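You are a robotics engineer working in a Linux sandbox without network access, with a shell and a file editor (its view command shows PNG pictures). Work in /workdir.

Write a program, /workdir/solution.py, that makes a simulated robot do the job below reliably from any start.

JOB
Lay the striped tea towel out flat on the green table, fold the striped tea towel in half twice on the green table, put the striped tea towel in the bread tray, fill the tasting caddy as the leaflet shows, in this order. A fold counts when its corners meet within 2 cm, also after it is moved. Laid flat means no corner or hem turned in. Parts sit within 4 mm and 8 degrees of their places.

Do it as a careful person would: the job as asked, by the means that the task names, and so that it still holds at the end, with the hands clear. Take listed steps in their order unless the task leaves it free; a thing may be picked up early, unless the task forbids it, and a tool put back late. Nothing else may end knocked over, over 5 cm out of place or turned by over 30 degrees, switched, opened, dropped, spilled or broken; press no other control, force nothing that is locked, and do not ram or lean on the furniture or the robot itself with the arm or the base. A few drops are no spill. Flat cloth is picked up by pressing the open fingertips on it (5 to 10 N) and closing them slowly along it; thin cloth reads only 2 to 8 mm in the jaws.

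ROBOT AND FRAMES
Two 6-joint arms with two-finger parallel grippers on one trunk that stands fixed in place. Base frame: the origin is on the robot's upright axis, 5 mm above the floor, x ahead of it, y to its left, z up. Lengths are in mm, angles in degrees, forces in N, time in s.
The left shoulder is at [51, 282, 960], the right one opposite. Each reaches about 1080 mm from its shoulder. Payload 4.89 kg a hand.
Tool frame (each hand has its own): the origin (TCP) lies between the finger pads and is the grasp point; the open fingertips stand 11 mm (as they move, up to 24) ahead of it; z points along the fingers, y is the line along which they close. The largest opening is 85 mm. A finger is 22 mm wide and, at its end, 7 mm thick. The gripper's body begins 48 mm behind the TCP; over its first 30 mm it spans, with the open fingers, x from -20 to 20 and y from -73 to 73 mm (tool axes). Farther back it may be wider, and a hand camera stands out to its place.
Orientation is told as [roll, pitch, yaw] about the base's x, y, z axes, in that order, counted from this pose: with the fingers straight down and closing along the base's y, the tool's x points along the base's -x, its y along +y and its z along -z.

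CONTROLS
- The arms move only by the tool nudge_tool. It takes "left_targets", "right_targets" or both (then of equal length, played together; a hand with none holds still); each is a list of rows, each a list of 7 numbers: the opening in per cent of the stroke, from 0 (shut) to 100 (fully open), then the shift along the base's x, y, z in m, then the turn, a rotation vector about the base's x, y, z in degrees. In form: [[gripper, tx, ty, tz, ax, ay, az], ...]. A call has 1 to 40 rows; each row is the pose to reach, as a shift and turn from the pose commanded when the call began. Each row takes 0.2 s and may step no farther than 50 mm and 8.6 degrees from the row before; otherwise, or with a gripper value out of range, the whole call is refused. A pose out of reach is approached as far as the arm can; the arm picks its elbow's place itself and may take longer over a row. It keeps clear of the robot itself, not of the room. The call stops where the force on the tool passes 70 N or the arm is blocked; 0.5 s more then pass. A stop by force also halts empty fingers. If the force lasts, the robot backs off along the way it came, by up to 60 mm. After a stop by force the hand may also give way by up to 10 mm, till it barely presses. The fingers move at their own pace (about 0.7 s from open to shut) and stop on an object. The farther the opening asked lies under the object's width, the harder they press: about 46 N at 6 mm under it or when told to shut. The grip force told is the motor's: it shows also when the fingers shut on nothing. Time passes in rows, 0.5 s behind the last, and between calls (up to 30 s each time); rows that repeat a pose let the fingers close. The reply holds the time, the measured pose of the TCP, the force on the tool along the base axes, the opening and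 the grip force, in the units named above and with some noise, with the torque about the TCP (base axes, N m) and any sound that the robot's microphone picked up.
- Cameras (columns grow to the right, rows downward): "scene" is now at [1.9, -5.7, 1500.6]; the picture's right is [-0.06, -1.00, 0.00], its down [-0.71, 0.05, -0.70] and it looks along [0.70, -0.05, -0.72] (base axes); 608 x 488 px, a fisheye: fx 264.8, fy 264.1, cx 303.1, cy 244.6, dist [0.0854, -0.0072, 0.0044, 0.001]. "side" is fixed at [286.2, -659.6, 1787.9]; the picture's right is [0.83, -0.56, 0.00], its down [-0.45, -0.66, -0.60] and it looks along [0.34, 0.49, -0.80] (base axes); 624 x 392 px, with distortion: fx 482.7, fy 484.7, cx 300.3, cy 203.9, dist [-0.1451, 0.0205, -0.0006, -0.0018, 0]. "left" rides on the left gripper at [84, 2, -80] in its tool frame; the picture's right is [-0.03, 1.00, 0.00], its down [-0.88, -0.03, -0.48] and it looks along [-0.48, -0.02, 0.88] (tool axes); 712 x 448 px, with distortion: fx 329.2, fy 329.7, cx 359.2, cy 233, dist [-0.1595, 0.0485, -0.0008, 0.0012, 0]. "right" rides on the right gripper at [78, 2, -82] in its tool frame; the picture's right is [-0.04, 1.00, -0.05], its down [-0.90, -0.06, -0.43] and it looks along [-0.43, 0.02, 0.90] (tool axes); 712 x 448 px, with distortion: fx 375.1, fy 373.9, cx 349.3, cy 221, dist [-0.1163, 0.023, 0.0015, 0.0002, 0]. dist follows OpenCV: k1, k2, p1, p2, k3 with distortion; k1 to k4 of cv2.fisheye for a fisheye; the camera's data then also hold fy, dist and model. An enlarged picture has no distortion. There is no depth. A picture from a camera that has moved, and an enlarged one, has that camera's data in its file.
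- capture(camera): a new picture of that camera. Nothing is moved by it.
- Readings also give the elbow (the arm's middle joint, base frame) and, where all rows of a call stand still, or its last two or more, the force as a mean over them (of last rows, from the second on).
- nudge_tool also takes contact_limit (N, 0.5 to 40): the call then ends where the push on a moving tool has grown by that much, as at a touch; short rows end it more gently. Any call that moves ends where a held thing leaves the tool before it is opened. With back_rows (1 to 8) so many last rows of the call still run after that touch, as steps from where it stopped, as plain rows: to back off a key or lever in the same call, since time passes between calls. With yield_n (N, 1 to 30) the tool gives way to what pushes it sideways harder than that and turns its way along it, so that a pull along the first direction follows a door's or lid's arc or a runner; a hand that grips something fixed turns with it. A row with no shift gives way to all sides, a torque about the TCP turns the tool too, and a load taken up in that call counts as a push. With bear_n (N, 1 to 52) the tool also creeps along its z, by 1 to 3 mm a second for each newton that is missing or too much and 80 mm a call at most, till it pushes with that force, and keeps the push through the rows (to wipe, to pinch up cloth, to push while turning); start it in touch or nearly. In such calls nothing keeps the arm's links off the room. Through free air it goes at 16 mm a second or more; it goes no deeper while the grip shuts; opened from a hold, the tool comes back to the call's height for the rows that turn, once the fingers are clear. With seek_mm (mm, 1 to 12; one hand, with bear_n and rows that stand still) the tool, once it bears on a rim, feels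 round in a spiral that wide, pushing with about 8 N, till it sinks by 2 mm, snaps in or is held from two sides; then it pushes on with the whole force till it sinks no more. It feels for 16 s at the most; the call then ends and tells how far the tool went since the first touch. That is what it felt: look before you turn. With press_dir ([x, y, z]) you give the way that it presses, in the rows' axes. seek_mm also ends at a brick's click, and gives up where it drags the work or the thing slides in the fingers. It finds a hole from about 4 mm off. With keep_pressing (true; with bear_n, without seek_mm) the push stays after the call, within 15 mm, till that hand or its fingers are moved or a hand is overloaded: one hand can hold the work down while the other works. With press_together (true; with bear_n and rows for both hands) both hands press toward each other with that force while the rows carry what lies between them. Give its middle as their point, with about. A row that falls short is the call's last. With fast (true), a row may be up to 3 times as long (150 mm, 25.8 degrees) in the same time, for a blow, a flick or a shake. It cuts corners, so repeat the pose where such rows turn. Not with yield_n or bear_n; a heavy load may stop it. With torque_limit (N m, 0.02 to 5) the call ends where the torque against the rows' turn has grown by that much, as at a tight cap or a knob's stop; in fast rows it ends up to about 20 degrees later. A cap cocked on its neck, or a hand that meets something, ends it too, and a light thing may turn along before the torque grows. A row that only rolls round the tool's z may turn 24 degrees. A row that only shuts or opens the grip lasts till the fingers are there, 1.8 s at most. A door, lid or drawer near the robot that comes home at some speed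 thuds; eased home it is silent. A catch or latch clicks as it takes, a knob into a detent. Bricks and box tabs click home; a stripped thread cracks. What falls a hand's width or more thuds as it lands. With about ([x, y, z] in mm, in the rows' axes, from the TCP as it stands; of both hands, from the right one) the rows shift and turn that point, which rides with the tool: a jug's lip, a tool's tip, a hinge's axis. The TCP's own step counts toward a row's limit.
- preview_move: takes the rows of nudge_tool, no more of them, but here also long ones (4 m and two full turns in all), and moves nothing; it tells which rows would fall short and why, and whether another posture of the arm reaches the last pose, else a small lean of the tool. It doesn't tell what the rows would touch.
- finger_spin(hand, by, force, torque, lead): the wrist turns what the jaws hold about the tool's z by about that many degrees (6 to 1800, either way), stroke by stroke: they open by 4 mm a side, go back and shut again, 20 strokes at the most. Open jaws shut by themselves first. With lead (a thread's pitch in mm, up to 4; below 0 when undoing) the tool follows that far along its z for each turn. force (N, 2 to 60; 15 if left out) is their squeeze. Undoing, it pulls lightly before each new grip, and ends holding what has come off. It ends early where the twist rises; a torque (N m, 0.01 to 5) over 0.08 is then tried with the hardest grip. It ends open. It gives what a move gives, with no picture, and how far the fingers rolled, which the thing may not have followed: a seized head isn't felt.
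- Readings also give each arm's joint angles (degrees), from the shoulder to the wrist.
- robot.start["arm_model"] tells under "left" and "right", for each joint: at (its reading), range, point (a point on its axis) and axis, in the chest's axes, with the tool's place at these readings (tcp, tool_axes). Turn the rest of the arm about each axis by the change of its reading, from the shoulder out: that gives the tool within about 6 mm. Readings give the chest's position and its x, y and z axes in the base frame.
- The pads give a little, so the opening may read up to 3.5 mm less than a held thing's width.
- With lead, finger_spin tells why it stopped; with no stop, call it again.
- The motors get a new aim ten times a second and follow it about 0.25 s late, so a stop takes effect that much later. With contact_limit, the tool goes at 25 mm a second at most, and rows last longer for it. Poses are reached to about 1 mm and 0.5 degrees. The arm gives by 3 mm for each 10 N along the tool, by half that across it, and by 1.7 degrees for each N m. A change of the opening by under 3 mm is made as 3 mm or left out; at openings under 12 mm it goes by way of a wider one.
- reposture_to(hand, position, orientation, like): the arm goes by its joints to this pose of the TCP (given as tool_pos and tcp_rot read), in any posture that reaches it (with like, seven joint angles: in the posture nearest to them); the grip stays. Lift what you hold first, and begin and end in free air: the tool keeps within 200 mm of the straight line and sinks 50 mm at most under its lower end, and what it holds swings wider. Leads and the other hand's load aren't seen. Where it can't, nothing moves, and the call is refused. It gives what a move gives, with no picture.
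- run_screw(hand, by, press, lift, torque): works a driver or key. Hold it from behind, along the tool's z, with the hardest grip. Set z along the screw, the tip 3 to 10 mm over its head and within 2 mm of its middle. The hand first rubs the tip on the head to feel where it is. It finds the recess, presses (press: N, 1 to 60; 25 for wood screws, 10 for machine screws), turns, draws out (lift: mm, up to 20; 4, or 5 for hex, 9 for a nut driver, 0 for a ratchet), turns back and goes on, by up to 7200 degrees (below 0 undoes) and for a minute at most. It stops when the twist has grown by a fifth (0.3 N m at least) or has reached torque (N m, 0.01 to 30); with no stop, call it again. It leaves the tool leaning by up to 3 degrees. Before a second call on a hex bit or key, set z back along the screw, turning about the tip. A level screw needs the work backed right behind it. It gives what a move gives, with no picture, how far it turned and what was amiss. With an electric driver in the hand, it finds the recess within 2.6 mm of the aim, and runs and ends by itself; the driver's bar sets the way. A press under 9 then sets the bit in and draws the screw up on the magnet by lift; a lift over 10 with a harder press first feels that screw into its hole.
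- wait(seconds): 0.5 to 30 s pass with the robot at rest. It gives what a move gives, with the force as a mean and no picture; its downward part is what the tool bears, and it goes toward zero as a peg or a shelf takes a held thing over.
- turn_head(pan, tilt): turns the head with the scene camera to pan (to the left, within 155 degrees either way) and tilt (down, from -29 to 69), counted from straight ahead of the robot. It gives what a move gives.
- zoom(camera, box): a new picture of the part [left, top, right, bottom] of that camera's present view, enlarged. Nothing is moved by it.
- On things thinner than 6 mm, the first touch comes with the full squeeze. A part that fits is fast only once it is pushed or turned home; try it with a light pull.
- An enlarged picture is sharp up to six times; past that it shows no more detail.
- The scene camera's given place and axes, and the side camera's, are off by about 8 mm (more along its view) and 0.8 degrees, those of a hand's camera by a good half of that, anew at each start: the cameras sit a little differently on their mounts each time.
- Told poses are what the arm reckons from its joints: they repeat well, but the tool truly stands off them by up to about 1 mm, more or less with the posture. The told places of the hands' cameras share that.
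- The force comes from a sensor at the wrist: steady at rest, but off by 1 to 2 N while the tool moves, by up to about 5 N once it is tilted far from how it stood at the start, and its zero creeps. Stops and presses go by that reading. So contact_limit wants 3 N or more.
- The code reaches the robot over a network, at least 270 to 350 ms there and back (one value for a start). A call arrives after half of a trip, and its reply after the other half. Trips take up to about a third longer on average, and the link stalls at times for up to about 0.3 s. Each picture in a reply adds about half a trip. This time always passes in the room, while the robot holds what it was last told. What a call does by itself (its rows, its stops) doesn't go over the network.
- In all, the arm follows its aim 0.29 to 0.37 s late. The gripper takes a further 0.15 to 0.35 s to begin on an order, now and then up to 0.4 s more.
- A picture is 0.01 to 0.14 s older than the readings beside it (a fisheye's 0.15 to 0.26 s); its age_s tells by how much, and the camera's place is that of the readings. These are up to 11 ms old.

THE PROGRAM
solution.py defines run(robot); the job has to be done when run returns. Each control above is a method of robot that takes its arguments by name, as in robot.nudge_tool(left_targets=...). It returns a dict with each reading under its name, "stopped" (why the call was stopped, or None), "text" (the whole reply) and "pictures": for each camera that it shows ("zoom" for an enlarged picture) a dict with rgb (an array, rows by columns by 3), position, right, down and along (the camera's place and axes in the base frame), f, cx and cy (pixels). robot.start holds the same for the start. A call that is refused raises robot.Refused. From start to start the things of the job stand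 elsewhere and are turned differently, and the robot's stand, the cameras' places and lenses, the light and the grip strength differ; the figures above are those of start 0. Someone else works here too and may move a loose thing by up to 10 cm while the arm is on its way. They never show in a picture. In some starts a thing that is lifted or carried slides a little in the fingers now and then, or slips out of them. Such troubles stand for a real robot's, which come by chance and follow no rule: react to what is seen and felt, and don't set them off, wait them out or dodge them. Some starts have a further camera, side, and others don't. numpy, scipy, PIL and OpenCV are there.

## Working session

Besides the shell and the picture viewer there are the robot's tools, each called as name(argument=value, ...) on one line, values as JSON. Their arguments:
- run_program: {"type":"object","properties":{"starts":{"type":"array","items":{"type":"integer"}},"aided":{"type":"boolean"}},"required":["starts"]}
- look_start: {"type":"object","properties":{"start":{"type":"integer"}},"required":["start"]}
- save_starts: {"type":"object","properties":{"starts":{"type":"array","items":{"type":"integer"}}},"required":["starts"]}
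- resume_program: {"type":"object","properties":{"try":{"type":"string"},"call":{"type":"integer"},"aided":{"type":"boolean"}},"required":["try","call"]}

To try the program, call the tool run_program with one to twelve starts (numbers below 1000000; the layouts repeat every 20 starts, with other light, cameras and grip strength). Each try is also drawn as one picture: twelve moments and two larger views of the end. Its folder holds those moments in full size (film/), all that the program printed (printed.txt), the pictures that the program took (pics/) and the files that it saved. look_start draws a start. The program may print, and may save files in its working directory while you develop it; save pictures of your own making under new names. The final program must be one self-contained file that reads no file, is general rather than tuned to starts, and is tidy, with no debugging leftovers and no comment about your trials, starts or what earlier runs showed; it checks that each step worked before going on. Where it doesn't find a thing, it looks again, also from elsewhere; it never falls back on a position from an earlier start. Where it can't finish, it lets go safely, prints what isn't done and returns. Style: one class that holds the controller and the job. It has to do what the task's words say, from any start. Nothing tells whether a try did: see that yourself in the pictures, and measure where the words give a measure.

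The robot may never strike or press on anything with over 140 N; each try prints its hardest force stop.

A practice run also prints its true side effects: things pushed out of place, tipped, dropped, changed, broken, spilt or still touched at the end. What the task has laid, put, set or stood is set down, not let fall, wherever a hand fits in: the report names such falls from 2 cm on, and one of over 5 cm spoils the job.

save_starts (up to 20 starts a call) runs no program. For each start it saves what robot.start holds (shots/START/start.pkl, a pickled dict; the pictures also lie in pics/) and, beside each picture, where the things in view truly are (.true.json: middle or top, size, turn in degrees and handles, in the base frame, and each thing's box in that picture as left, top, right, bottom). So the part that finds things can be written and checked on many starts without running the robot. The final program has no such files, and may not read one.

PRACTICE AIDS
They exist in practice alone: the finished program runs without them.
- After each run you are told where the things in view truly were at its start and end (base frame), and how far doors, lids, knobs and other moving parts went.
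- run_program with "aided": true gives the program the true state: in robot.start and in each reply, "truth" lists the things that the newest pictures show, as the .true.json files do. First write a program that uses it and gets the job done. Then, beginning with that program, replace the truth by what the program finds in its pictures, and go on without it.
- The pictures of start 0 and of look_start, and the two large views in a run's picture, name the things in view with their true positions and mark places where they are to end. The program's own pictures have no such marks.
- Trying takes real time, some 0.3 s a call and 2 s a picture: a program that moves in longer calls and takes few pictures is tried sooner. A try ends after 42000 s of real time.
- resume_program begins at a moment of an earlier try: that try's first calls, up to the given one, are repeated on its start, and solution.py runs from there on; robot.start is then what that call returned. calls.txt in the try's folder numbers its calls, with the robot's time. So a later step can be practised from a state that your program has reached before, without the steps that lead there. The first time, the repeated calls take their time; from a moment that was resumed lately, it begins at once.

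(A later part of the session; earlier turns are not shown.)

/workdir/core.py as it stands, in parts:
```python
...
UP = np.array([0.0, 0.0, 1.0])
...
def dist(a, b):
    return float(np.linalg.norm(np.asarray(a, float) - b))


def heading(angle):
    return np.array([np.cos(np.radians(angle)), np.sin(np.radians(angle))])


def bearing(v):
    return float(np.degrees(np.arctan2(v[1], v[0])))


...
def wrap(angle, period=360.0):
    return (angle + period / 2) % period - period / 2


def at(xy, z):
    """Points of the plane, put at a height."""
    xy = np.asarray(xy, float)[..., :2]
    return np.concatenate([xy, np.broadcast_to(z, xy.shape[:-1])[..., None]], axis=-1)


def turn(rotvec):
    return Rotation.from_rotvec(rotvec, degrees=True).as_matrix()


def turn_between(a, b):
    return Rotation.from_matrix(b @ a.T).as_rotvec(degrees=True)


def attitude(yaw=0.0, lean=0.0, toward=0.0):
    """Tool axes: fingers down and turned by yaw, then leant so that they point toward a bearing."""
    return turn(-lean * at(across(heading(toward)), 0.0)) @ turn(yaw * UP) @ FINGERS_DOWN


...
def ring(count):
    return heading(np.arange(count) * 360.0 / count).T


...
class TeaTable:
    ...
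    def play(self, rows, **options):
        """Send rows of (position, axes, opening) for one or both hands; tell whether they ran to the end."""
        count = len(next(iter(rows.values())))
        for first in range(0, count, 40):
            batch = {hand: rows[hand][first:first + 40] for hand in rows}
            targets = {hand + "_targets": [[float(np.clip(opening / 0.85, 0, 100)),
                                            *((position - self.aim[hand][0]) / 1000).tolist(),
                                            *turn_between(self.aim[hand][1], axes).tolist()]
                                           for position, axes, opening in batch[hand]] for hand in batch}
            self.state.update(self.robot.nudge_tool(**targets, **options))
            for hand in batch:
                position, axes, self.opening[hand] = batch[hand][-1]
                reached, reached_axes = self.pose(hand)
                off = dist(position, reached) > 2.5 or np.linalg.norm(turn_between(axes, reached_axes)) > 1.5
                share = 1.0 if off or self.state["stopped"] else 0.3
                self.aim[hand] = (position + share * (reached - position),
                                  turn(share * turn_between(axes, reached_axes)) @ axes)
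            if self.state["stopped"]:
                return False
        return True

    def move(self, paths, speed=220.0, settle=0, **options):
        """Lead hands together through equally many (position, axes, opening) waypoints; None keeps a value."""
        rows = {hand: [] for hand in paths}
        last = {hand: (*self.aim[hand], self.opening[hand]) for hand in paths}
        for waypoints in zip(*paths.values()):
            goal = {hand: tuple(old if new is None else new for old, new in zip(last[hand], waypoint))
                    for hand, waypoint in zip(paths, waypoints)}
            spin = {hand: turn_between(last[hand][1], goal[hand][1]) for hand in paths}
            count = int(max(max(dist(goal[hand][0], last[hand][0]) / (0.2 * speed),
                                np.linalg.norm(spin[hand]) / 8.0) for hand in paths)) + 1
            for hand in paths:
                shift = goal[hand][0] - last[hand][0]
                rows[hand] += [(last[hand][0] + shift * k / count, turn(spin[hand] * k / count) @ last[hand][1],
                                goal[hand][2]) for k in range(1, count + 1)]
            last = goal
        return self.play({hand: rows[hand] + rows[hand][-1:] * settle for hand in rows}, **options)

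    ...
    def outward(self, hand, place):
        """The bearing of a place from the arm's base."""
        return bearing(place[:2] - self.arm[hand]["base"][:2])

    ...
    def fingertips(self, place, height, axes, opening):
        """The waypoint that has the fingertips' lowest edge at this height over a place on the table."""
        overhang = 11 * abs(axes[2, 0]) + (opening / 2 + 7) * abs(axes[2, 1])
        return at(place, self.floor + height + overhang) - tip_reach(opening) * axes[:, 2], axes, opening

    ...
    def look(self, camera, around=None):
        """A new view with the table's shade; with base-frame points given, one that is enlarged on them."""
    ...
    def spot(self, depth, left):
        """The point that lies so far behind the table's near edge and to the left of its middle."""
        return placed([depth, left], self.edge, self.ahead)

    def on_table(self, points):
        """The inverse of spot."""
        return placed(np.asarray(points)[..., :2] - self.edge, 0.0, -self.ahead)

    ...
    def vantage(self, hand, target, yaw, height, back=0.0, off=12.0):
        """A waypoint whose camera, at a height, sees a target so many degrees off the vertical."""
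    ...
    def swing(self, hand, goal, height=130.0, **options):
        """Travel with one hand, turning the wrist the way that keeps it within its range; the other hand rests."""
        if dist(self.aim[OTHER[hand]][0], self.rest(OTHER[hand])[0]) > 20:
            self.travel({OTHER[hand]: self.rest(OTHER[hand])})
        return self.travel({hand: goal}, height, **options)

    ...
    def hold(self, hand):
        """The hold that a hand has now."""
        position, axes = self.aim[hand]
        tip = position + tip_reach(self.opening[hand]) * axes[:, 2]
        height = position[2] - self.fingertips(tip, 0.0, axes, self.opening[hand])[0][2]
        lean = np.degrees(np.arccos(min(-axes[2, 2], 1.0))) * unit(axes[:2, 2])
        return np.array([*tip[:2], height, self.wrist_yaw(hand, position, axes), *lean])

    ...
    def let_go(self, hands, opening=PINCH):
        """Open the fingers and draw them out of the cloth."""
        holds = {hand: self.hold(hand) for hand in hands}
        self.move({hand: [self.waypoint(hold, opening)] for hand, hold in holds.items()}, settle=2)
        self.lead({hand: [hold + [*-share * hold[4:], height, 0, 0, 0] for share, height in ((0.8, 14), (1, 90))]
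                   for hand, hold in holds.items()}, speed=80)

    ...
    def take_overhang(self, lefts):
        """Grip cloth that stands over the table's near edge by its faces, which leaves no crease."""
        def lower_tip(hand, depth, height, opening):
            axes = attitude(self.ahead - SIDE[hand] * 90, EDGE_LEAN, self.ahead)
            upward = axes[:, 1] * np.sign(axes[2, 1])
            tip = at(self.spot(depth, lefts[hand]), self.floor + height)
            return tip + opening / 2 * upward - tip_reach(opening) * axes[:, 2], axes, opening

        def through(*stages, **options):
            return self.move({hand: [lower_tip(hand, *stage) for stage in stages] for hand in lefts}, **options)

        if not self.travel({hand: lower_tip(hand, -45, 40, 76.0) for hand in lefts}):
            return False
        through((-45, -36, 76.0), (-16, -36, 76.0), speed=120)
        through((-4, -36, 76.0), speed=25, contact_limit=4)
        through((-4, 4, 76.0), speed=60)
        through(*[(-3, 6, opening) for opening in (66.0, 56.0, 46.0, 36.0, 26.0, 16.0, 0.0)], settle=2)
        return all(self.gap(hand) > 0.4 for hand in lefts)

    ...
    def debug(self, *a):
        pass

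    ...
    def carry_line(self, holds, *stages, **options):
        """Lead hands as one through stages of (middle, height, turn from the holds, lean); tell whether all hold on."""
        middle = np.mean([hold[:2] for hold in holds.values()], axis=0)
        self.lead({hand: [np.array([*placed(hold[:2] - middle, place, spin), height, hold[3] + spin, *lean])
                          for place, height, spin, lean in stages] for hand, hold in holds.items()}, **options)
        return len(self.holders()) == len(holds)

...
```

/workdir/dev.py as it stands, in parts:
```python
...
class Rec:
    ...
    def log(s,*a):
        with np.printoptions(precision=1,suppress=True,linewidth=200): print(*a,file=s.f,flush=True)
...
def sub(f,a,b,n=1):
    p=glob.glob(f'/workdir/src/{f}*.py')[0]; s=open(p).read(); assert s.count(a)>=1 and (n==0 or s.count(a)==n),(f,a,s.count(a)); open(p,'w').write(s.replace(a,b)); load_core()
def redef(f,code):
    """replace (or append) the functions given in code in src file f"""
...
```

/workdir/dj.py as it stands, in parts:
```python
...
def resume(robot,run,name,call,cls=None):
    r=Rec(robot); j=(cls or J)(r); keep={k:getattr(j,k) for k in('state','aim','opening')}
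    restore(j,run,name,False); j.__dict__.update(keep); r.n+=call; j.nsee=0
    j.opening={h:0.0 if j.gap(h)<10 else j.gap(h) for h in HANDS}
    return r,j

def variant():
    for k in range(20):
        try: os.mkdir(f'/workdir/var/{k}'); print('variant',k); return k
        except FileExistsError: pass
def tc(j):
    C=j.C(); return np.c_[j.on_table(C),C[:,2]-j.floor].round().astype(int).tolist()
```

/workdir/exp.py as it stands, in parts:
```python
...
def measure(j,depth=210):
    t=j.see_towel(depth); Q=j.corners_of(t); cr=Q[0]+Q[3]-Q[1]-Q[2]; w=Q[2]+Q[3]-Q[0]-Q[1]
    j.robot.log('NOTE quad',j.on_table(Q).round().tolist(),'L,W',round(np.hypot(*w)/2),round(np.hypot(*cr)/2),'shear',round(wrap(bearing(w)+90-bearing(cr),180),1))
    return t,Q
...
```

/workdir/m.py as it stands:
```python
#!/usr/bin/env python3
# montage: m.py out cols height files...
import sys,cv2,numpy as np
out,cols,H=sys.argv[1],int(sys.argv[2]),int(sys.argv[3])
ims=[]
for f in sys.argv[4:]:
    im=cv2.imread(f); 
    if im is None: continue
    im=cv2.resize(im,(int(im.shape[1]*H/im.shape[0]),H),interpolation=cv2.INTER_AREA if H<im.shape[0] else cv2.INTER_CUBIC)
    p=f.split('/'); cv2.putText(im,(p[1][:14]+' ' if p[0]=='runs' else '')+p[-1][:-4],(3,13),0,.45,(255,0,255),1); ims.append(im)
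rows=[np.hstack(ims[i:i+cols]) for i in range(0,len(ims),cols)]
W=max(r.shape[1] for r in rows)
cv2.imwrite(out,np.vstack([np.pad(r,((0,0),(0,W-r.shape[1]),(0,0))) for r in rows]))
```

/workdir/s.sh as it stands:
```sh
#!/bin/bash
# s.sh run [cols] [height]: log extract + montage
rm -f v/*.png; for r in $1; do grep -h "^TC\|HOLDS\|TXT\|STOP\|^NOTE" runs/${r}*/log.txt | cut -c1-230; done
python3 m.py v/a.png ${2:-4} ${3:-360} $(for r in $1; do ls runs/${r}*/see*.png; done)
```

View /workdir/v/a.png

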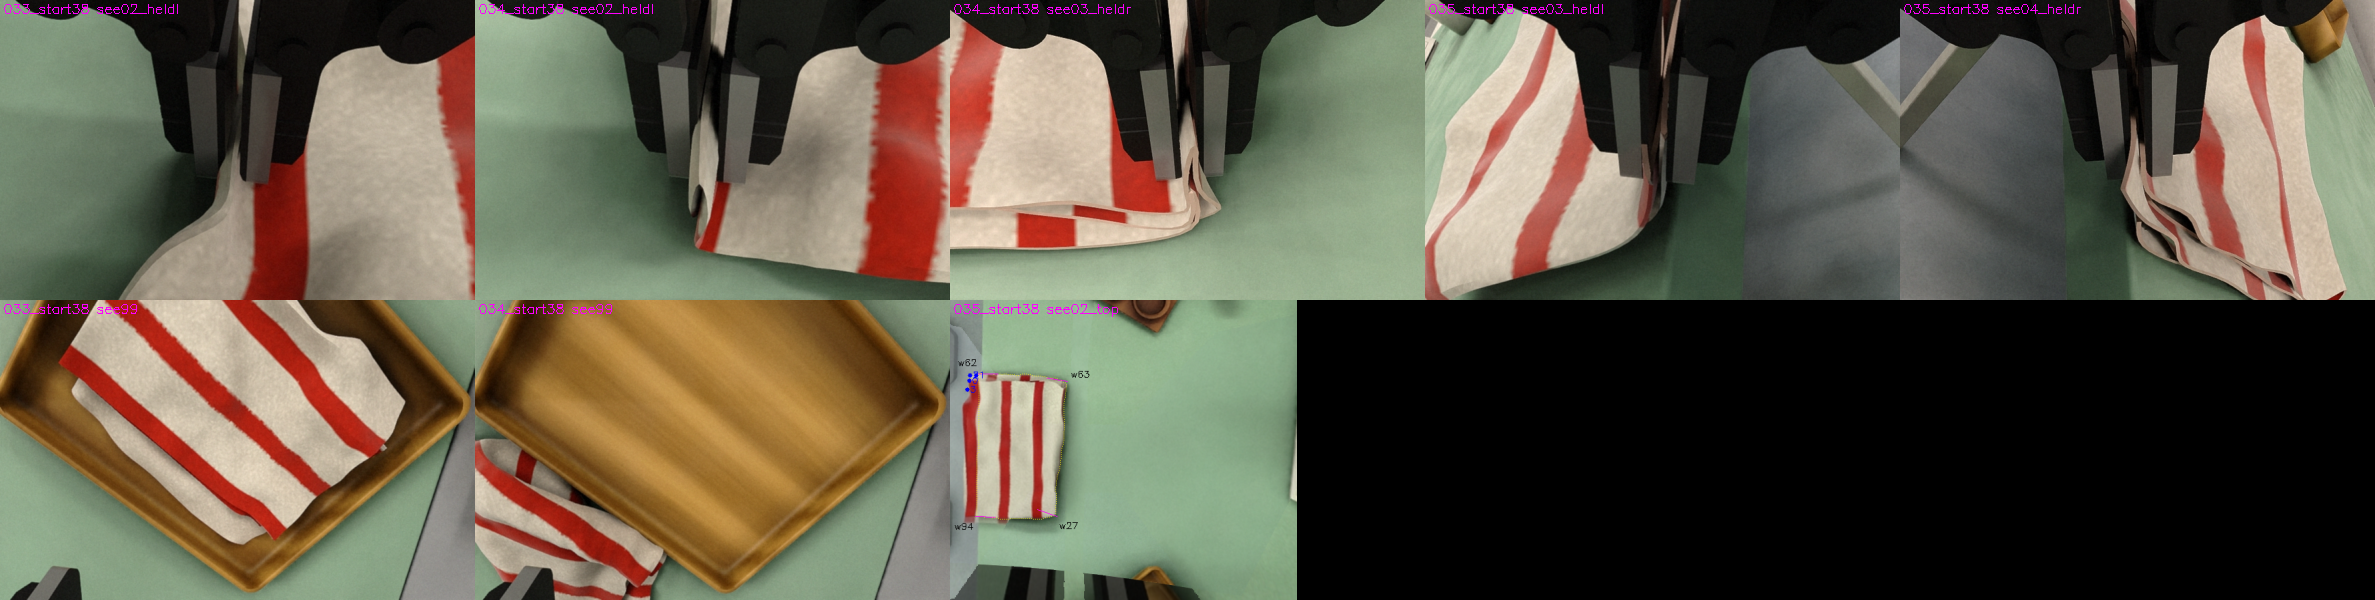

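```bash
cd /workdir
cat > e.py <<'E'
from dev import *
sub('m_','''            for hand in batch:
                position, axes, self.opening[hand] = batch[hand][-1]''','''            short = False
            for hand in batch:
                position, axes, self.opening[hand] = batch[hand][-1]''')
sub('m_','''                off = dist(position, reached) > 2.5 or np.linalg.norm(turn_between(axes, reached_axes)) > 1.5
                share = 1.0 if off or self.state["stopped"] else 0.3
''','''                off = max(dist(position, reached) / 2.5, np.linalg.norm(turn_between(axes, reached_axes)) / 1.5)
                short |= off > 2 and "bear_n" not in options
                share = 1.0 if off > 1 or self.state["stopped"] else 0.3
''')
sub('m_','''            if self.state["stopped"]:
                return False''','''            if short or self.state["stopped"]:
                return False''')
sub('m_','np.linalg.norm(spin[hand]) / 8.0)','np.linalg.norm(spin[hand]) / 7.5)')
sub('m_','''        for first in range(0, count, 40):
            batch = {hand: rows[hand][first:first + 40] for hand in rows}''','''        for first in range(0, max(count - 1, 1), 39):
            batch = {hand: rows[hand][first:first + 40] for hand in rows}''')
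sub('q_','(-3, 6, opening)','(-3, 9, opening)')
redef('s_','''
    def slide(self, middle, direction, goal, spin):
        """Press the left hand's open fingertips, in a line along a direction, on the towel and slide and turn it."""
        yaw = wrap(direction + 90 + spin / 2 - self.outward("left", middle), 180) + self.outward("left", middle) - spin / 2
        if self.swing("left", self.fingertips(middle, 22, attitude(yaw), 85.0)):
            position, axes = self.aim["left"]
            shares = [0] * 7 + list(np.linspace(0, 1, 2 + int(max(abs(spin) / 6, dist(middle, goal) / 10)))) + [1]
            self.play({"left": [(position + at(share * (goal - middle), 0), turn(share * spin * UP) @ axes, 85.0)
                                for share in shares]}, bear_n=8, press_dir=[0, 0, -1])
        self.move({"left": [(self.aim["left"][0] + 60 * UP, None, None)]}, speed=120)
''')
E
python3 e.py; cat > solution.py <<'E'
import sys
sys.path.insert(0,'/workdir')
from exp import *
def run(robot):
    r,j=resume(robot,'031_start38','see02',206); j.film=0; v=variant()
    t,Q=measure(j,130); mid,ang,l,w=j.tray; b=bearing(Q[3]+Q[0]-Q[2]-Q[1])
    if v<2:
        j.slide(Q.mean(0),b,j.spot(125,j.bed),j.ahead+90-b+[90,-90][v]); t,Q=measure(j,130); b=bearing(Q[3]+Q[2]-Q[0]-Q[1]); f=-heading(ang); size=l
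    else: f=heading(ang+90); size=w
    m=Q.mean(0); near=j.on_table(Q[:2].mean(0)); hang=dist(Q[0],Q[3])-22
    j.slide(m,b,m-(near[0]+28)*heading(j.ahead),wrap(j.ahead+90-bearing(Q[0]-Q[1]))); j.debug('dragged')
    j.take_overhang({'left':near[1]}); j.debug('taken'); holds={'left':j.hold('left')}
    m=holds['left'][:2]; spin=wrap(bearing(-f)-j.ahead); rim=mid-(size/2-5)*f
    L=lambda s,a=48:a*heading(j.ahead+s*spin)
    j.carry_line(holds,(m+60*heading(j.ahead),100,0,L(0)),(m+100*heading(j.ahead),hang+60,0,L(0,25)),speed=80,settle=1); j.debug('up')
    m=j.hold('left')[:2]
    j.carry_line(holds,*[(m+s*(rim-45*f-m),hang+60,s*spin,L(s,25)) for s in (.33,.66,1)],(rim-45*f,hang+4,spin,L(1,25)),speed=100,settle=2); j.debug('hang')
    j.carry_line(holds,*[(rim+s*f,z,spin,L(1)) for s,z in ((.25*hang,.8*hang),(.7*hang,.35*hang+10),(size-10-36,22))],speed=70,settle=1); j.debug('laid')
    j.let_go(['left'],18.)
    j.swing('left',j.vantage('left',mid,j.outward('left',mid),400,0,15),settle=1)
    cv2.imwrite('see99.png',j.look('left',at(mid+170*ring(8),j.floor))['rgb'][...,::-1]); r.log('TC end',tc(j))
E
rm -rf var/*
```

```text
(no output)
```

resume_program(try="031_start38", call=206, aided=true)

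```text
start 38: the program ran to its end; ended at 661 s after 34 calls; force stops 0; side effects: none; picture: runs/036_start38/film.png
truly, at the start (base frame, mm): striped tea towel middle [777.0, 68.0, 767.0], its own corners [[897.0, 78.0, 748.0], [808.0, 113.0, 748.0], [634.0, 13.0, 748.0], [756.0, 102.0, 796.0]], 20% lying open; green table top [875.0, 84.0, 747.0], turned -89.0 degrees; bread tray top [832.0, 305.0, 752.0], turned -40.0 degrees; strawberry jam jar middle [769.0, -78.0, 770.0], turned -179.0 degrees; spoon pot middle [978.0, -132.0, 773.0], turned -140.0 degrees; marmalade jar middle [649.0, -251.0, 770.0], turned 150.0 degrees; spoon pot middle [934.0, -218.0, 773.0], turned -142.0 degrees; blueberry jam jar middle [634.0, -329.0, 770.0], turned -149.0 degrees; spoon pot middle [1053.0, -334.0, 773.0], turned -164.0 degrees; plain mini bagel middle [635.0, -407.0, 758.0], turned -106.0 degrees
truly, at the end (base frame, mm): striped tea towel middle [823.0, 369.0, 759.0], its own corners [[931.0, 393.0, 768.0], [930.0, 424.0, 757.0], [937.0, 410.0, 753.0], [927.0, 389.0, 756.0]], 27% lying open; green table top [875.0, 84.0, 747.0], turned -89.0 degrees; bread tray top [828.0, 362.0, 752.0], turned -38.0 degrees; strawberry jam jar middle [704.0, -327.0, 770.0], turned 164.0 degrees; spoon pot middle [707.0, -268.0, 773.0], turned 175.0 degrees; marmalade jar middle [649.0, -251.0, 770.0], turned 150.0 degrees; spoon pot middle [934.0, -218.0, 773.0], turned -142.0 degrees; blueberry jam jar middle [634.0, -329.0, 770.0], turned -149.0 degrees; spoon pot middle [1053.0, -334.0, 773.0], turned -164.0 degrees; bread tray middle [828.0, 362.0, 762.0], turned -38.0 degrees; green tea mini bagel middle [656.0, -543.0, 758.0], turned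 2.0 degrees; plain mini bagel middle [635.0, -407.0, 758.0], turned -106.0 degrees; collar middle [689.0, -616.0, 755.0], turned 142.0 degrees; folded yellow t-shirt middle [800.0, 659.0, 796.0]; folded yellow t-shirt middle [806.0, 659.0, 776.0]; cocoa mini bagel middle [745.0, -471.0, 758.0], turned -27.0 degrees
variant 0
```

resume_program(try="031_start38", call=206, aided=true)

```text
start 38: the program ran to its end; ended at 659 s after 34 calls; force stops 0; side effects: none; picture: runs/037_start38/film.png
truly, at the start (base frame, mm): striped tea towel middle [777.0, 68.0, 767.0], its own corners [[897.0, 78.0, 748.0], [808.0, 113.0, 748.0], [634.0, 13.0, 748.0], [756.0, 102.0, 796.0]], 20% lying open; green table top [875.0, 84.0, 747.0], turned -89.0 degrees; bread tray top [832.0, 305.0, 752.0], turned -40.0 degrees; strawberry jam jar middle [769.0, -78.0, 770.0], turned -179.0 degrees; spoon pot middle [978.0, -132.0, 773.0], turned -140.0 degrees; marmalade jar middle [649.0, -251.0, 770.0], turned 150.0 degrees; spoon pot middle [934.0, -218.0, 773.0], turned -142.0 degrees; blueberry jam jar middle [634.0, -329.0, 770.0], turned -149.0 degrees; spoon pot middle [1053.0, -334.0, 773.0], turned -164.0 degrees; plain mini bagel middle [635.0, -407.0, 758.0], turned -106.0 degrees
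truly, at the end (base frame, mm): striped tea towel middle [826.0, 357.0, 759.0], its own corners [[716.0, 331.0, 769.0], [717.0, 318.0, 757.0], [711.0, 326.0, 753.0], [720.0, 342.0, 757.0]], 26% lying open; green table top [875.0, 84.0, 747.0], turned -89.0 degrees; bread tray top [828.0, 362.0, 752.0], turned -38.0 degrees; strawberry jam jar middle [704.0, -327.0, 770.0], turned 164.0 degrees; spoon pot middle [707.0, -268.0, 773.0], turned 175.0 degrees; marmalade jar middle [649.0, -251.0, 770.0], turned 150.0 degrees; spoon pot middle [934.0, -218.0, 773.0], turned -142.0 degrees; blueberry jam jar middle [634.0, -329.0, 770.0], turned -149.0 degrees; spoon pot middle [1053.0, -334.0, 773.0], turned -164.0 degrees; bread tray middle [828.0, 362.0, 762.0], turned -38.0 degrees; green tea mini bagel middle [656.0, -543.0, 758.0], turned 2.0 degrees; plain mini bagel middle [635.0, -407.0, 758.0], turned -106.0 degrees; collar middle [689.0, -616.0, 755.0], turned 142.0 degrees; folded yellow t-shirt middle [800.0, 659.0, 796.0]; folded yellow t-shirt middle [806.0, 659.0, 776.0]; cocoa mini bagel middle [745.0, -471.0, 758.0], turned -27.0 degrees
variant 1
```

resume_program(try="031_start38", call=206, aided=true)

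```text
start 38: the program ran to its end; ended at 639 s after 27 calls; force stops 0; side effects: none; picture: runs/038_start38/film.png
truly, at the start (base frame, mm): striped tea towel middle [777.0, 68.0, 767.0], its own corners [[897.0, 78.0, 748.0], [808.0, 113.0, 748.0], [634.0, 13.0, 748.0], [756.0, 102.0, 796.0]], 20% lying open; green table top [875.0, 84.0, 747.0], turned -89.0 degrees; bread tray top [832.0, 305.0, 752.0], turned -40.0 degrees; strawberry jam jar middle [769.0, -78.0, 770.0], turned -179.0 degrees; spoon pot middle [978.0, -132.0, 773.0], turned -140.0 degrees; marmalade jar middle [649.0, -251.0, 770.0], turned 150.0 degrees; spoon pot middle [934.0, -218.0, 773.0], turned -142.0 degrees; blueberry jam jar middle [634.0, -329.0, 770.0], turned -149.0 degrees; spoon pot middle [1053.0, -334.0, 773.0], turned -164.0 degrees; plain mini bagel middle [635.0, -407.0, 758.0], turned -106.0 degrees
truly, at the end (base frame, mm): striped tea towel middle [819.0, 378.0, 760.0], its own corners [[710.0, 343.0, 770.0], [775.0, 341.0, 753.0], [722.0, 352.0, 753.0], [714.0, 357.0, 757.0]], 26% lying open; green table top [875.0, 84.0, 747.0], turned -89.0 degrees; bread tray top [828.0, 362.0, 752.0], turned -38.0 degrees; strawberry jam jar middle [704.0, -327.0, 770.0], turned 164.0 degrees; spoon pot middle [707.0, -268.0, 773.0], turned 175.0 degrees; marmalade jar middle [649.0, -251.0, 770.0], turned 150.0 degrees; spoon pot middle [934.0, -218.0, 773.0], turned -142.0 degrees; blueberry jam jar middle [634.0, -329.0, 770.0], turned -149.0 degrees; spoon pot middle [1053.0, -334.0, 773.0], turned -164.0 degrees; bread tray middle [828.0, 362.0, 762.0], turned -38.0 degrees; green tea mini bagel middle [656.0, -543.0, 758.0], turned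 2.0 degrees; plain mini bagel middle [635.0, -407.0, 758.0], turned -106.0 degrees; collar middle [689.0, -616.0, 755.0], turned 142.0 degrees; folded yellow t-shirt middle [800.0, 659.0, 796.0]; folded yellow t-shirt middle [806.0, 659.0, 776.0]; cocoa mini bagel middle [745.0, -471.0, 758.0], turned -27.0 degrees
variant 2
```

```bash
cd /workdir; ./s.sh "036 037 038" 4 380 | grep -v NOTE | sed 's/, \[-106.*0\]\]//';  python3 m.py v/a.png 5 300 runs/03[678]*/see99.png runs/03[67]*/see02*.png
```

```text
TC top [[49, -146, 13], [57, -154, 2], [45, -154, 1], [43, -134, 5]] [0.26, 774.0]
TC top [[219, -115, 13], [227, -108, 2], [227, -120, 1], [207, -121, 5]] [0.26, 774.0]
TC dragged [[176, -115, 14], [185, -107, 2], [185, -118, 1], [165, -120, 5]] [[78, -52, 59, -88, 0, 0] [85.2, 85.2]
TC taken [[172, -112, 14], [183, -104, 2], [183, -115, 1], [163, -117, 5]] [[-3, -51, 4, -89, 48, 1] [2.4, 85.2]
TC up [[120, -108, 84], [109, -78, 53], [100, -93, 59], [103, -97, 88]] [[97, -51, 250, -89, 34, 1] [2.4, 85.2]
TC hang [[431, 384, 27], [393, 380, 1], [405, 372, 3], [410, 375, 31]] [[372, 409, 194, -40, 17, 18] [2.4, 85.2]
TC laid [[363, 308, 21], [362, 339, 10], [369, 324, 6], [359, 304, 9]] [[204, 218, 22, -40, 31, 36] [2.4, 85.2]
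TC end [[363, 308, 21], [362, 339, 10], [369, 325, 6], [359, 304, 9]]
TC top [[49, -146, 13], [57, -154, 2], [45, -154, 1], [43, -134, 5]] [0.26, 774.0]
TC top [[31, 12, 13], [23, 4, 2], [22, 15, 1], [42, 18, 5]] [0.26, 774.0]
TC dragged [[-15, 14, 11], [-21, 6, -7], [-20, 16, -9], [-3, 20, 3]] [[77, -49, 59, -89, 0, 0] [85.2, 85.2]
TC taken [[-15, 13, 21], [-25, 2, 9], [-23, 13, 3], [-4, 18, 6]] [[-3, -52, 4, -89, 48, 1] [4.1, 85.2]
TC up [[77, 10, 264], [71, 0, 256], [61, 3, 261], [75, 5, 240]] [[97, -52, 251, -89, 34, 1] [3.6, 85.2]
TC hang [[314, 438, 207], [318, 423, 203], [308, 420, 202], [315, 431, 185]] [[372, 409, 195, -40, 17, 18] [3.6, 85.2]
TC laid [[148, 251, 33], [151, 238, 25], [143, 245, 16], [153, 260, 16]] [[204, 218, 22, -40, 31, 36] [3.6, 85.2]
TC end [[147, 250, 22], [147, 237, 10], [141, 245, 6], [151, 261, 10]]
TC top [[49, -146, 13], [57, -154, 2], [45, -154, 1], [43, -134, 5]] [0.26, 774.0]
TC dragged [[-14, -148, 6], [-5, -156, -1], [-13, -156, -9], [-16, -135, -6]] [[46, -52, 60, 3, 0, 0] [85.2, 85.2]
TC taken [[-20, -146, 16], [-12, -155, -1], [-23, -150, -4], [-25, -132, 8]] [[-3, -53, 4, -89, 48, 1] [3.6, 85.2]
TC up [[45, -105, 172], [30, -77, 130], [31, -68, 142], [55, -75, 170]] [[97, -53, 180, -89, 34, 1] [3.6, 85.2]
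TC hang [[296, 179, 115], [298, 212, 78], [303, 216, 93], [318, 195, 115]] [[370, 188, 124, -130, 20, -15] [3.6, 85.2]
TC laid [[143, 263, 25], [207, 259, 6], [153, 271, 6], [148, 279, 18]] [[214, 324, 22, -130, 35, -22] [3.6, 85.2]
TC end [[141, 262, 23], [206, 259, 6], [153, 271, 6], [145, 276, 10]]
```

View /workdir/v/a.png

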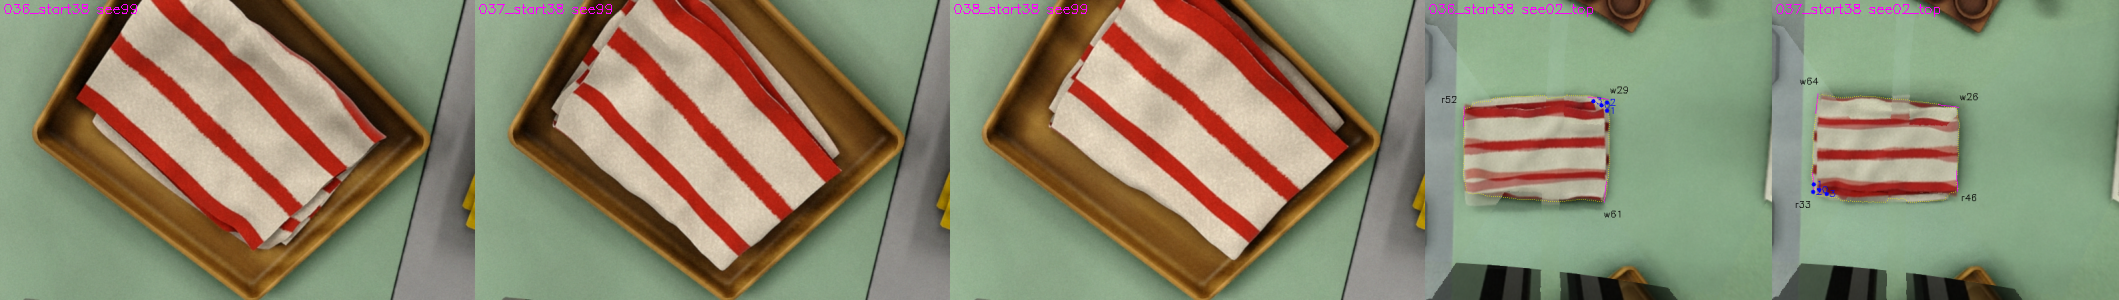

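```bash
cd /workdir && ls && wc -l src/*.py && cat src/a_head.py src/b_calib.py
```

```text
__pycache__
cal5.pkl
core.py
dev.py
dj.py
e.py
exp.py
fake.py
lib0.py
m.py
mont.py
pics
runs
s.sh
shots
solution.py
src
start0
story.py
t1.py
t10.py
t11.py
t12.py
t13.py
t2.py
t3.py
t4.py
t5.py
t6.py
t7.py
t8.py
t9.py
v
var
  155 src/a_head.py
   57 src/b_calib.py
  178 src/c_things.py
   72 src/d_towel.py
  182 src/m_motion.py
  200 src/n_survey.py
  101 src/p_parts.py
  139 src/q_cloth.py
  221 src/r_towel.py
   84 src/s_fold.py
 1389 total
"""Lay a tea towel flat, fold it twice, put it in the bread tray and fill the tasting caddy.

Lengths are in mm and angles in degrees, in the base frame, unless a name says otherwise.
"""
import functools
import itertools

import cv2
import numpy as np
from scipy import ndimage, optimize
from scipy.spatial.transform import Rotation

HANDS = ("left", "right")
SIDE = {"left": 1.0, "right": -1.0}
OTHER = {"left": "right", "right": "left"}
UP = np.array([0.0, 0.0, 1.0])
FINGERS_DOWN = np.diag([-1.0, 1.0, -1.0])
CELL = 2.5
LEVELS = np.array([3.0, 26.0, 36.0, 56.0, 90.0, 130.0, 175.0, 240.0, 330.0])


class Trouble(Exception):
    """A step of the job could not be done."""


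# ---------------------------------------------------------------- geometry

def unit(v):
    v = np.asarray(v, float)
    return v / max(np.linalg.norm(v), 1e-9)


def dist(a, b):
    return float(np.linalg.norm(np.asarray(a, float) - b))


def heading(angle):
    return np.array([np.cos(np.radians(angle)), np.sin(np.radians(angle))])


def bearing(v):
    return float(np.degrees(np.arctan2(v[1], v[0])))


def across(v):
    return np.array([-v[1], v[0]])


def wrap(angle, period=360.0):
    return (angle + period / 2) % period - period / 2


def at(xy, z):
    """Points of the plane, put at a height."""
    xy = np.asarray(xy, float)[..., :2]
    return np.concatenate([xy, np.broadcast_to(z, xy.shape[:-1])[..., None]], axis=-1)


def turn(rotvec):
    return Rotation.from_rotvec(rotvec, degrees=True).as_matrix()


def turn_between(a, b):
    return Rotation.from_matrix(b @ a.T).as_rotvec(degrees=True)


def attitude(yaw=0.0, lean=0.0, toward=0.0):
    """Tool axes: fingers down and turned by yaw, then leant so that they point toward a bearing."""
    return turn(-lean * at(across(heading(toward)), 0.0)) @ turn(yaw * UP) @ FINGERS_DOWN


def raised(hold, height):
    """A hold (see TeaTable.hold) that is so much higher."""
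    return hold + height * np.eye(6)[2]


def tip_reach(opening):
    """How far the fingertips stand ahead of the TCP."""
    return float(np.interp(opening, [0, 35, 55, 70, 85], [24.0, 23.5, 20.5, 16.5, 11.0]))


@functools.lru_cache(64)
def finger_balls(opening):
    """Both fingers as balls (x, y, z, radius) in the tool frame."""
    half, tip = opening / 2, tip_reach(opening)
    shape = [(6, half + 4, tip - 5, 5.5), (5, half + 6, tip - 18, 7), (4, half + 9, tip - 32, 10),
             (0, half + 18, tip - 50, 18), (0, 38 + 0.18 * opening, -60, 22)]
    return np.unique([(a * x, b * y, z, r) for x, y, z, r in shape for a in (1, -1) for b in (1, -1)], axis=0)


# ---------------------------------------------------------------- cameras

def project(view, points):
    """Pixels of base-frame points; points that the lens cannot see land far outside the picture."""
    q = (np.asarray(points, float) - view["origin"]) @ view["axes"].T
    depth = np.maximum(q[..., 2], 1e-6)
    x, y = q[..., 0] / depth, q[..., 1] / depth
    r2 = np.minimum(x * x + y * y, 1e4)
    k = view["dist"]
    if view["fisheye"]:
        r = np.sqrt(r2) + 1e-12
        t = np.arctan(r)
        gain = t * np.polyval([k[3], k[2], k[1], k[0], 1.0], t * t) / r
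        u, v = x * gain, y * gain
    else:
        gain = np.polyval([k[4], k[1], k[0], 1.0], r2)
        u = x * gain + 2 * k[2] * x * y + k[3] * (r2 + 2 * x * x)
        v = y * gain + k[2] * (r2 + 2 * y * y) + 2 * k[3] * x * y
    pixels = np.stack([u, v], axis=-1) * view["focal"] + view["centre"]
    return np.where((r2 > (30.0 if view["fisheye"] else 3.0))[..., None], -1e4, pixels)


def rays(view, pixels):
    """Unit directions, in the base frame, of pixels."""
    pixels = np.asarray(pixels, float).reshape(-1, 1, 2)
    lens = np.diag([*view["focal"], 1.0])
    lens[:2, 2] = view["centre"]
    if view["fisheye"]:
        flat = cv2.fisheye.undistortPoints(pixels, lens, view["dist"])
    else:
        flat = cv2.undistortPointsIter(pixels, lens, view["dist"], None, None, (cv2.TERM_CRITERIA_COUNT, 30, 0))
    directions = at(flat[:, 0], 1.0) @ view["axes"]
    return directions / np.linalg.norm(directions, axis=1, keepdims=True)


def make_view(picture, error=np.zeros(6)):
    """A picture with its camera model; error is the mount's shift and turn in the camera's axes."""
    axes = np.array([picture["right"], picture["down"], picture["along"]], float)
    return {"rgb": np.asarray(picture["rgb"], np.uint8),
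            "origin": np.asarray(picture["position"], float) + error[:3] @ axes,
            "axes": turn(error[3:]) @ axes,
            "focal": np.array([picture["f"], picture.get("fy", picture["f"])], float),
            "centre": np.array([picture["cx"], picture["cy"]], float),
            "dist": np.asarray(picture.get("dist", np.zeros(5)), float),
            "fisheye": picture.get("model") == "fisheye"}


def sample(view, points, image=None):
    """What the picture shows at a 2-D array of base-frame points, and which of them it covers."""
    image = view["rgb"] if image is None else image
    pixels = project(view, points).astype(np.float32)
    seen = np.all((pixels >= 0) & (pixels <= np.array(image.shape[1::-1]) - 1), axis=-1)
    if "hidden" in view:
        seen &= cv2.remap(view["hidden"], pixels, None, cv2.INTER_NEAREST) == 0
    return cv2.remap(image, pixels, None, cv2.INTER_LINEAR), seen


def grid(low, high, step=1.0):
    """Plane points of a map whose columns run along x and whose rows run along y."""
    return np.stack(np.meshgrid(np.arange(low[0], high[0], step), np.arange(low[1], high[1], step)), axis=-1)


def ball_gap(a, b):
    """The least distance between two sets of balls (x, y, z, radius)."""
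    return float((np.linalg.norm(a[:, None, :3] - b[:, :3], axis=-1) - a[:, None, 3] - b[:, 3]).min())


def meet(origin_a, rays_a, origin_b, rays_b):
    """Where pairs of rays pass closest, and by how much they miss each other."""
    normal = np.cross(rays_a, rays_b)
    size = np.maximum(np.linalg.norm(normal, axis=-1, keepdims=True), 1e-6)
    between = origin_b - origin_a
    miss = np.sum(between * normal / size, axis=-1, keepdims=True)
    along = np.sum(np.cross(between, rays_b) * normal, axis=-1, keepdims=True) / size ** 2
    return origin_a + along * rays_a + miss * normal / size / 2, miss[..., 0]


def on_plane(view, pixels, height):
    directions = rays(view, pixels)
    return (view["origin"] + directions * (height - view["origin"][2]) / directions[:, 2:])[:, :2]


def landmarks(view, height):
    """Pixels and descriptors of marks in a picture, taken from above so that all views of them agree."""
    middle = on_plane(view, view["centre"], height)[0]
    low, step = middle - 380, 0.7
    image, seen = sample(view, at(grid(low, middle + 380, step), height))
    grey = cv2.cvtColor(image, cv2.COLOR_RGB2GRAY)
    sift = cv2.SIFT_create(2500, contrastThreshold=0.008)
    keys = {key.pt: key for key in sift.detect(grey, cv2.erode(seen.astype(np.uint8), np.ones((15, 15))))}
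    keys, descriptors = sift.compute(grey, [cv2.KeyPoint(*k.pt, k.size, 0, k.response, k.octave) for k in keys.values()])
    return project(view, at(low + step * np.array([key.pt for key in keys]), height)), descriptors


def calibrate(shots, height):
    """Mount errors that make the rays to common marks meet, and those marks; shots are (camera, picture)."""
    cameras = sorted({camera for camera, _ in shots})
    views = [make_view(picture) for _, picture in shots]
    marks = [landmarks(view, height) for view in views]
    pairs = []
    for a, b in itertools.combinations(range(len(shots)), 2):
        found = [(m.queryIdx, m.trainIdx) for m, n in cv2.BFMatcher().knnMatch(marks[a][1], marks[b][1], k=2)
                 if m.distance < 0.75 * n.distance]
        if len(found) >= 5:
            ray_a, ray_b = (rays(views[i], marks[i][0][np.array(found)[:, k]]) for k, i in enumerate((a, b)))
            points, miss = meet(views[a]["origin"], ray_a, views[b]["origin"], ray_b)
            good = (abs(miss) < 25) & (abs(points[:, 2] - height) < 150)
            pairs.append((a, ray_a[good] @ views[a]["axes"].T, b, ray_b[good] @ views[b]["axes"].T))

    def crossings(errors):
        moved = [make_view(picture, errors.reshape(-1, 6)[cameras.index(camera)]) for camera, picture in shots]
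        met = [meet(moved[a]["origin"], ray_a @ moved[a]["axes"], moved[b]["origin"], ray_b @ moved[b]["axes"])
               for a, ray_a, b, ray_b in pairs]
        return np.concatenate([m[0] for m in met]), np.concatenate([m[1] for m in met])

    spread = np.tile([5.0, 5.0, 7.0, 0.6, 0.6, 0.6], len(cameras))
    errors = np.zeros(len(spread))
    for scale in (5.0, 1.0, 0.4):
        errors = optimize.least_squares(lambda e: np.r_[crossings(e)[1], 0.4 * e / spread], errors,
                                        loss="cauchy", f_scale=scale, x_scale=spread).x
    points, miss = crossings(errors)
    return dict(zip(cameras, errors.reshape(-1, 6))), points[abs(miss) < 0.7]
```

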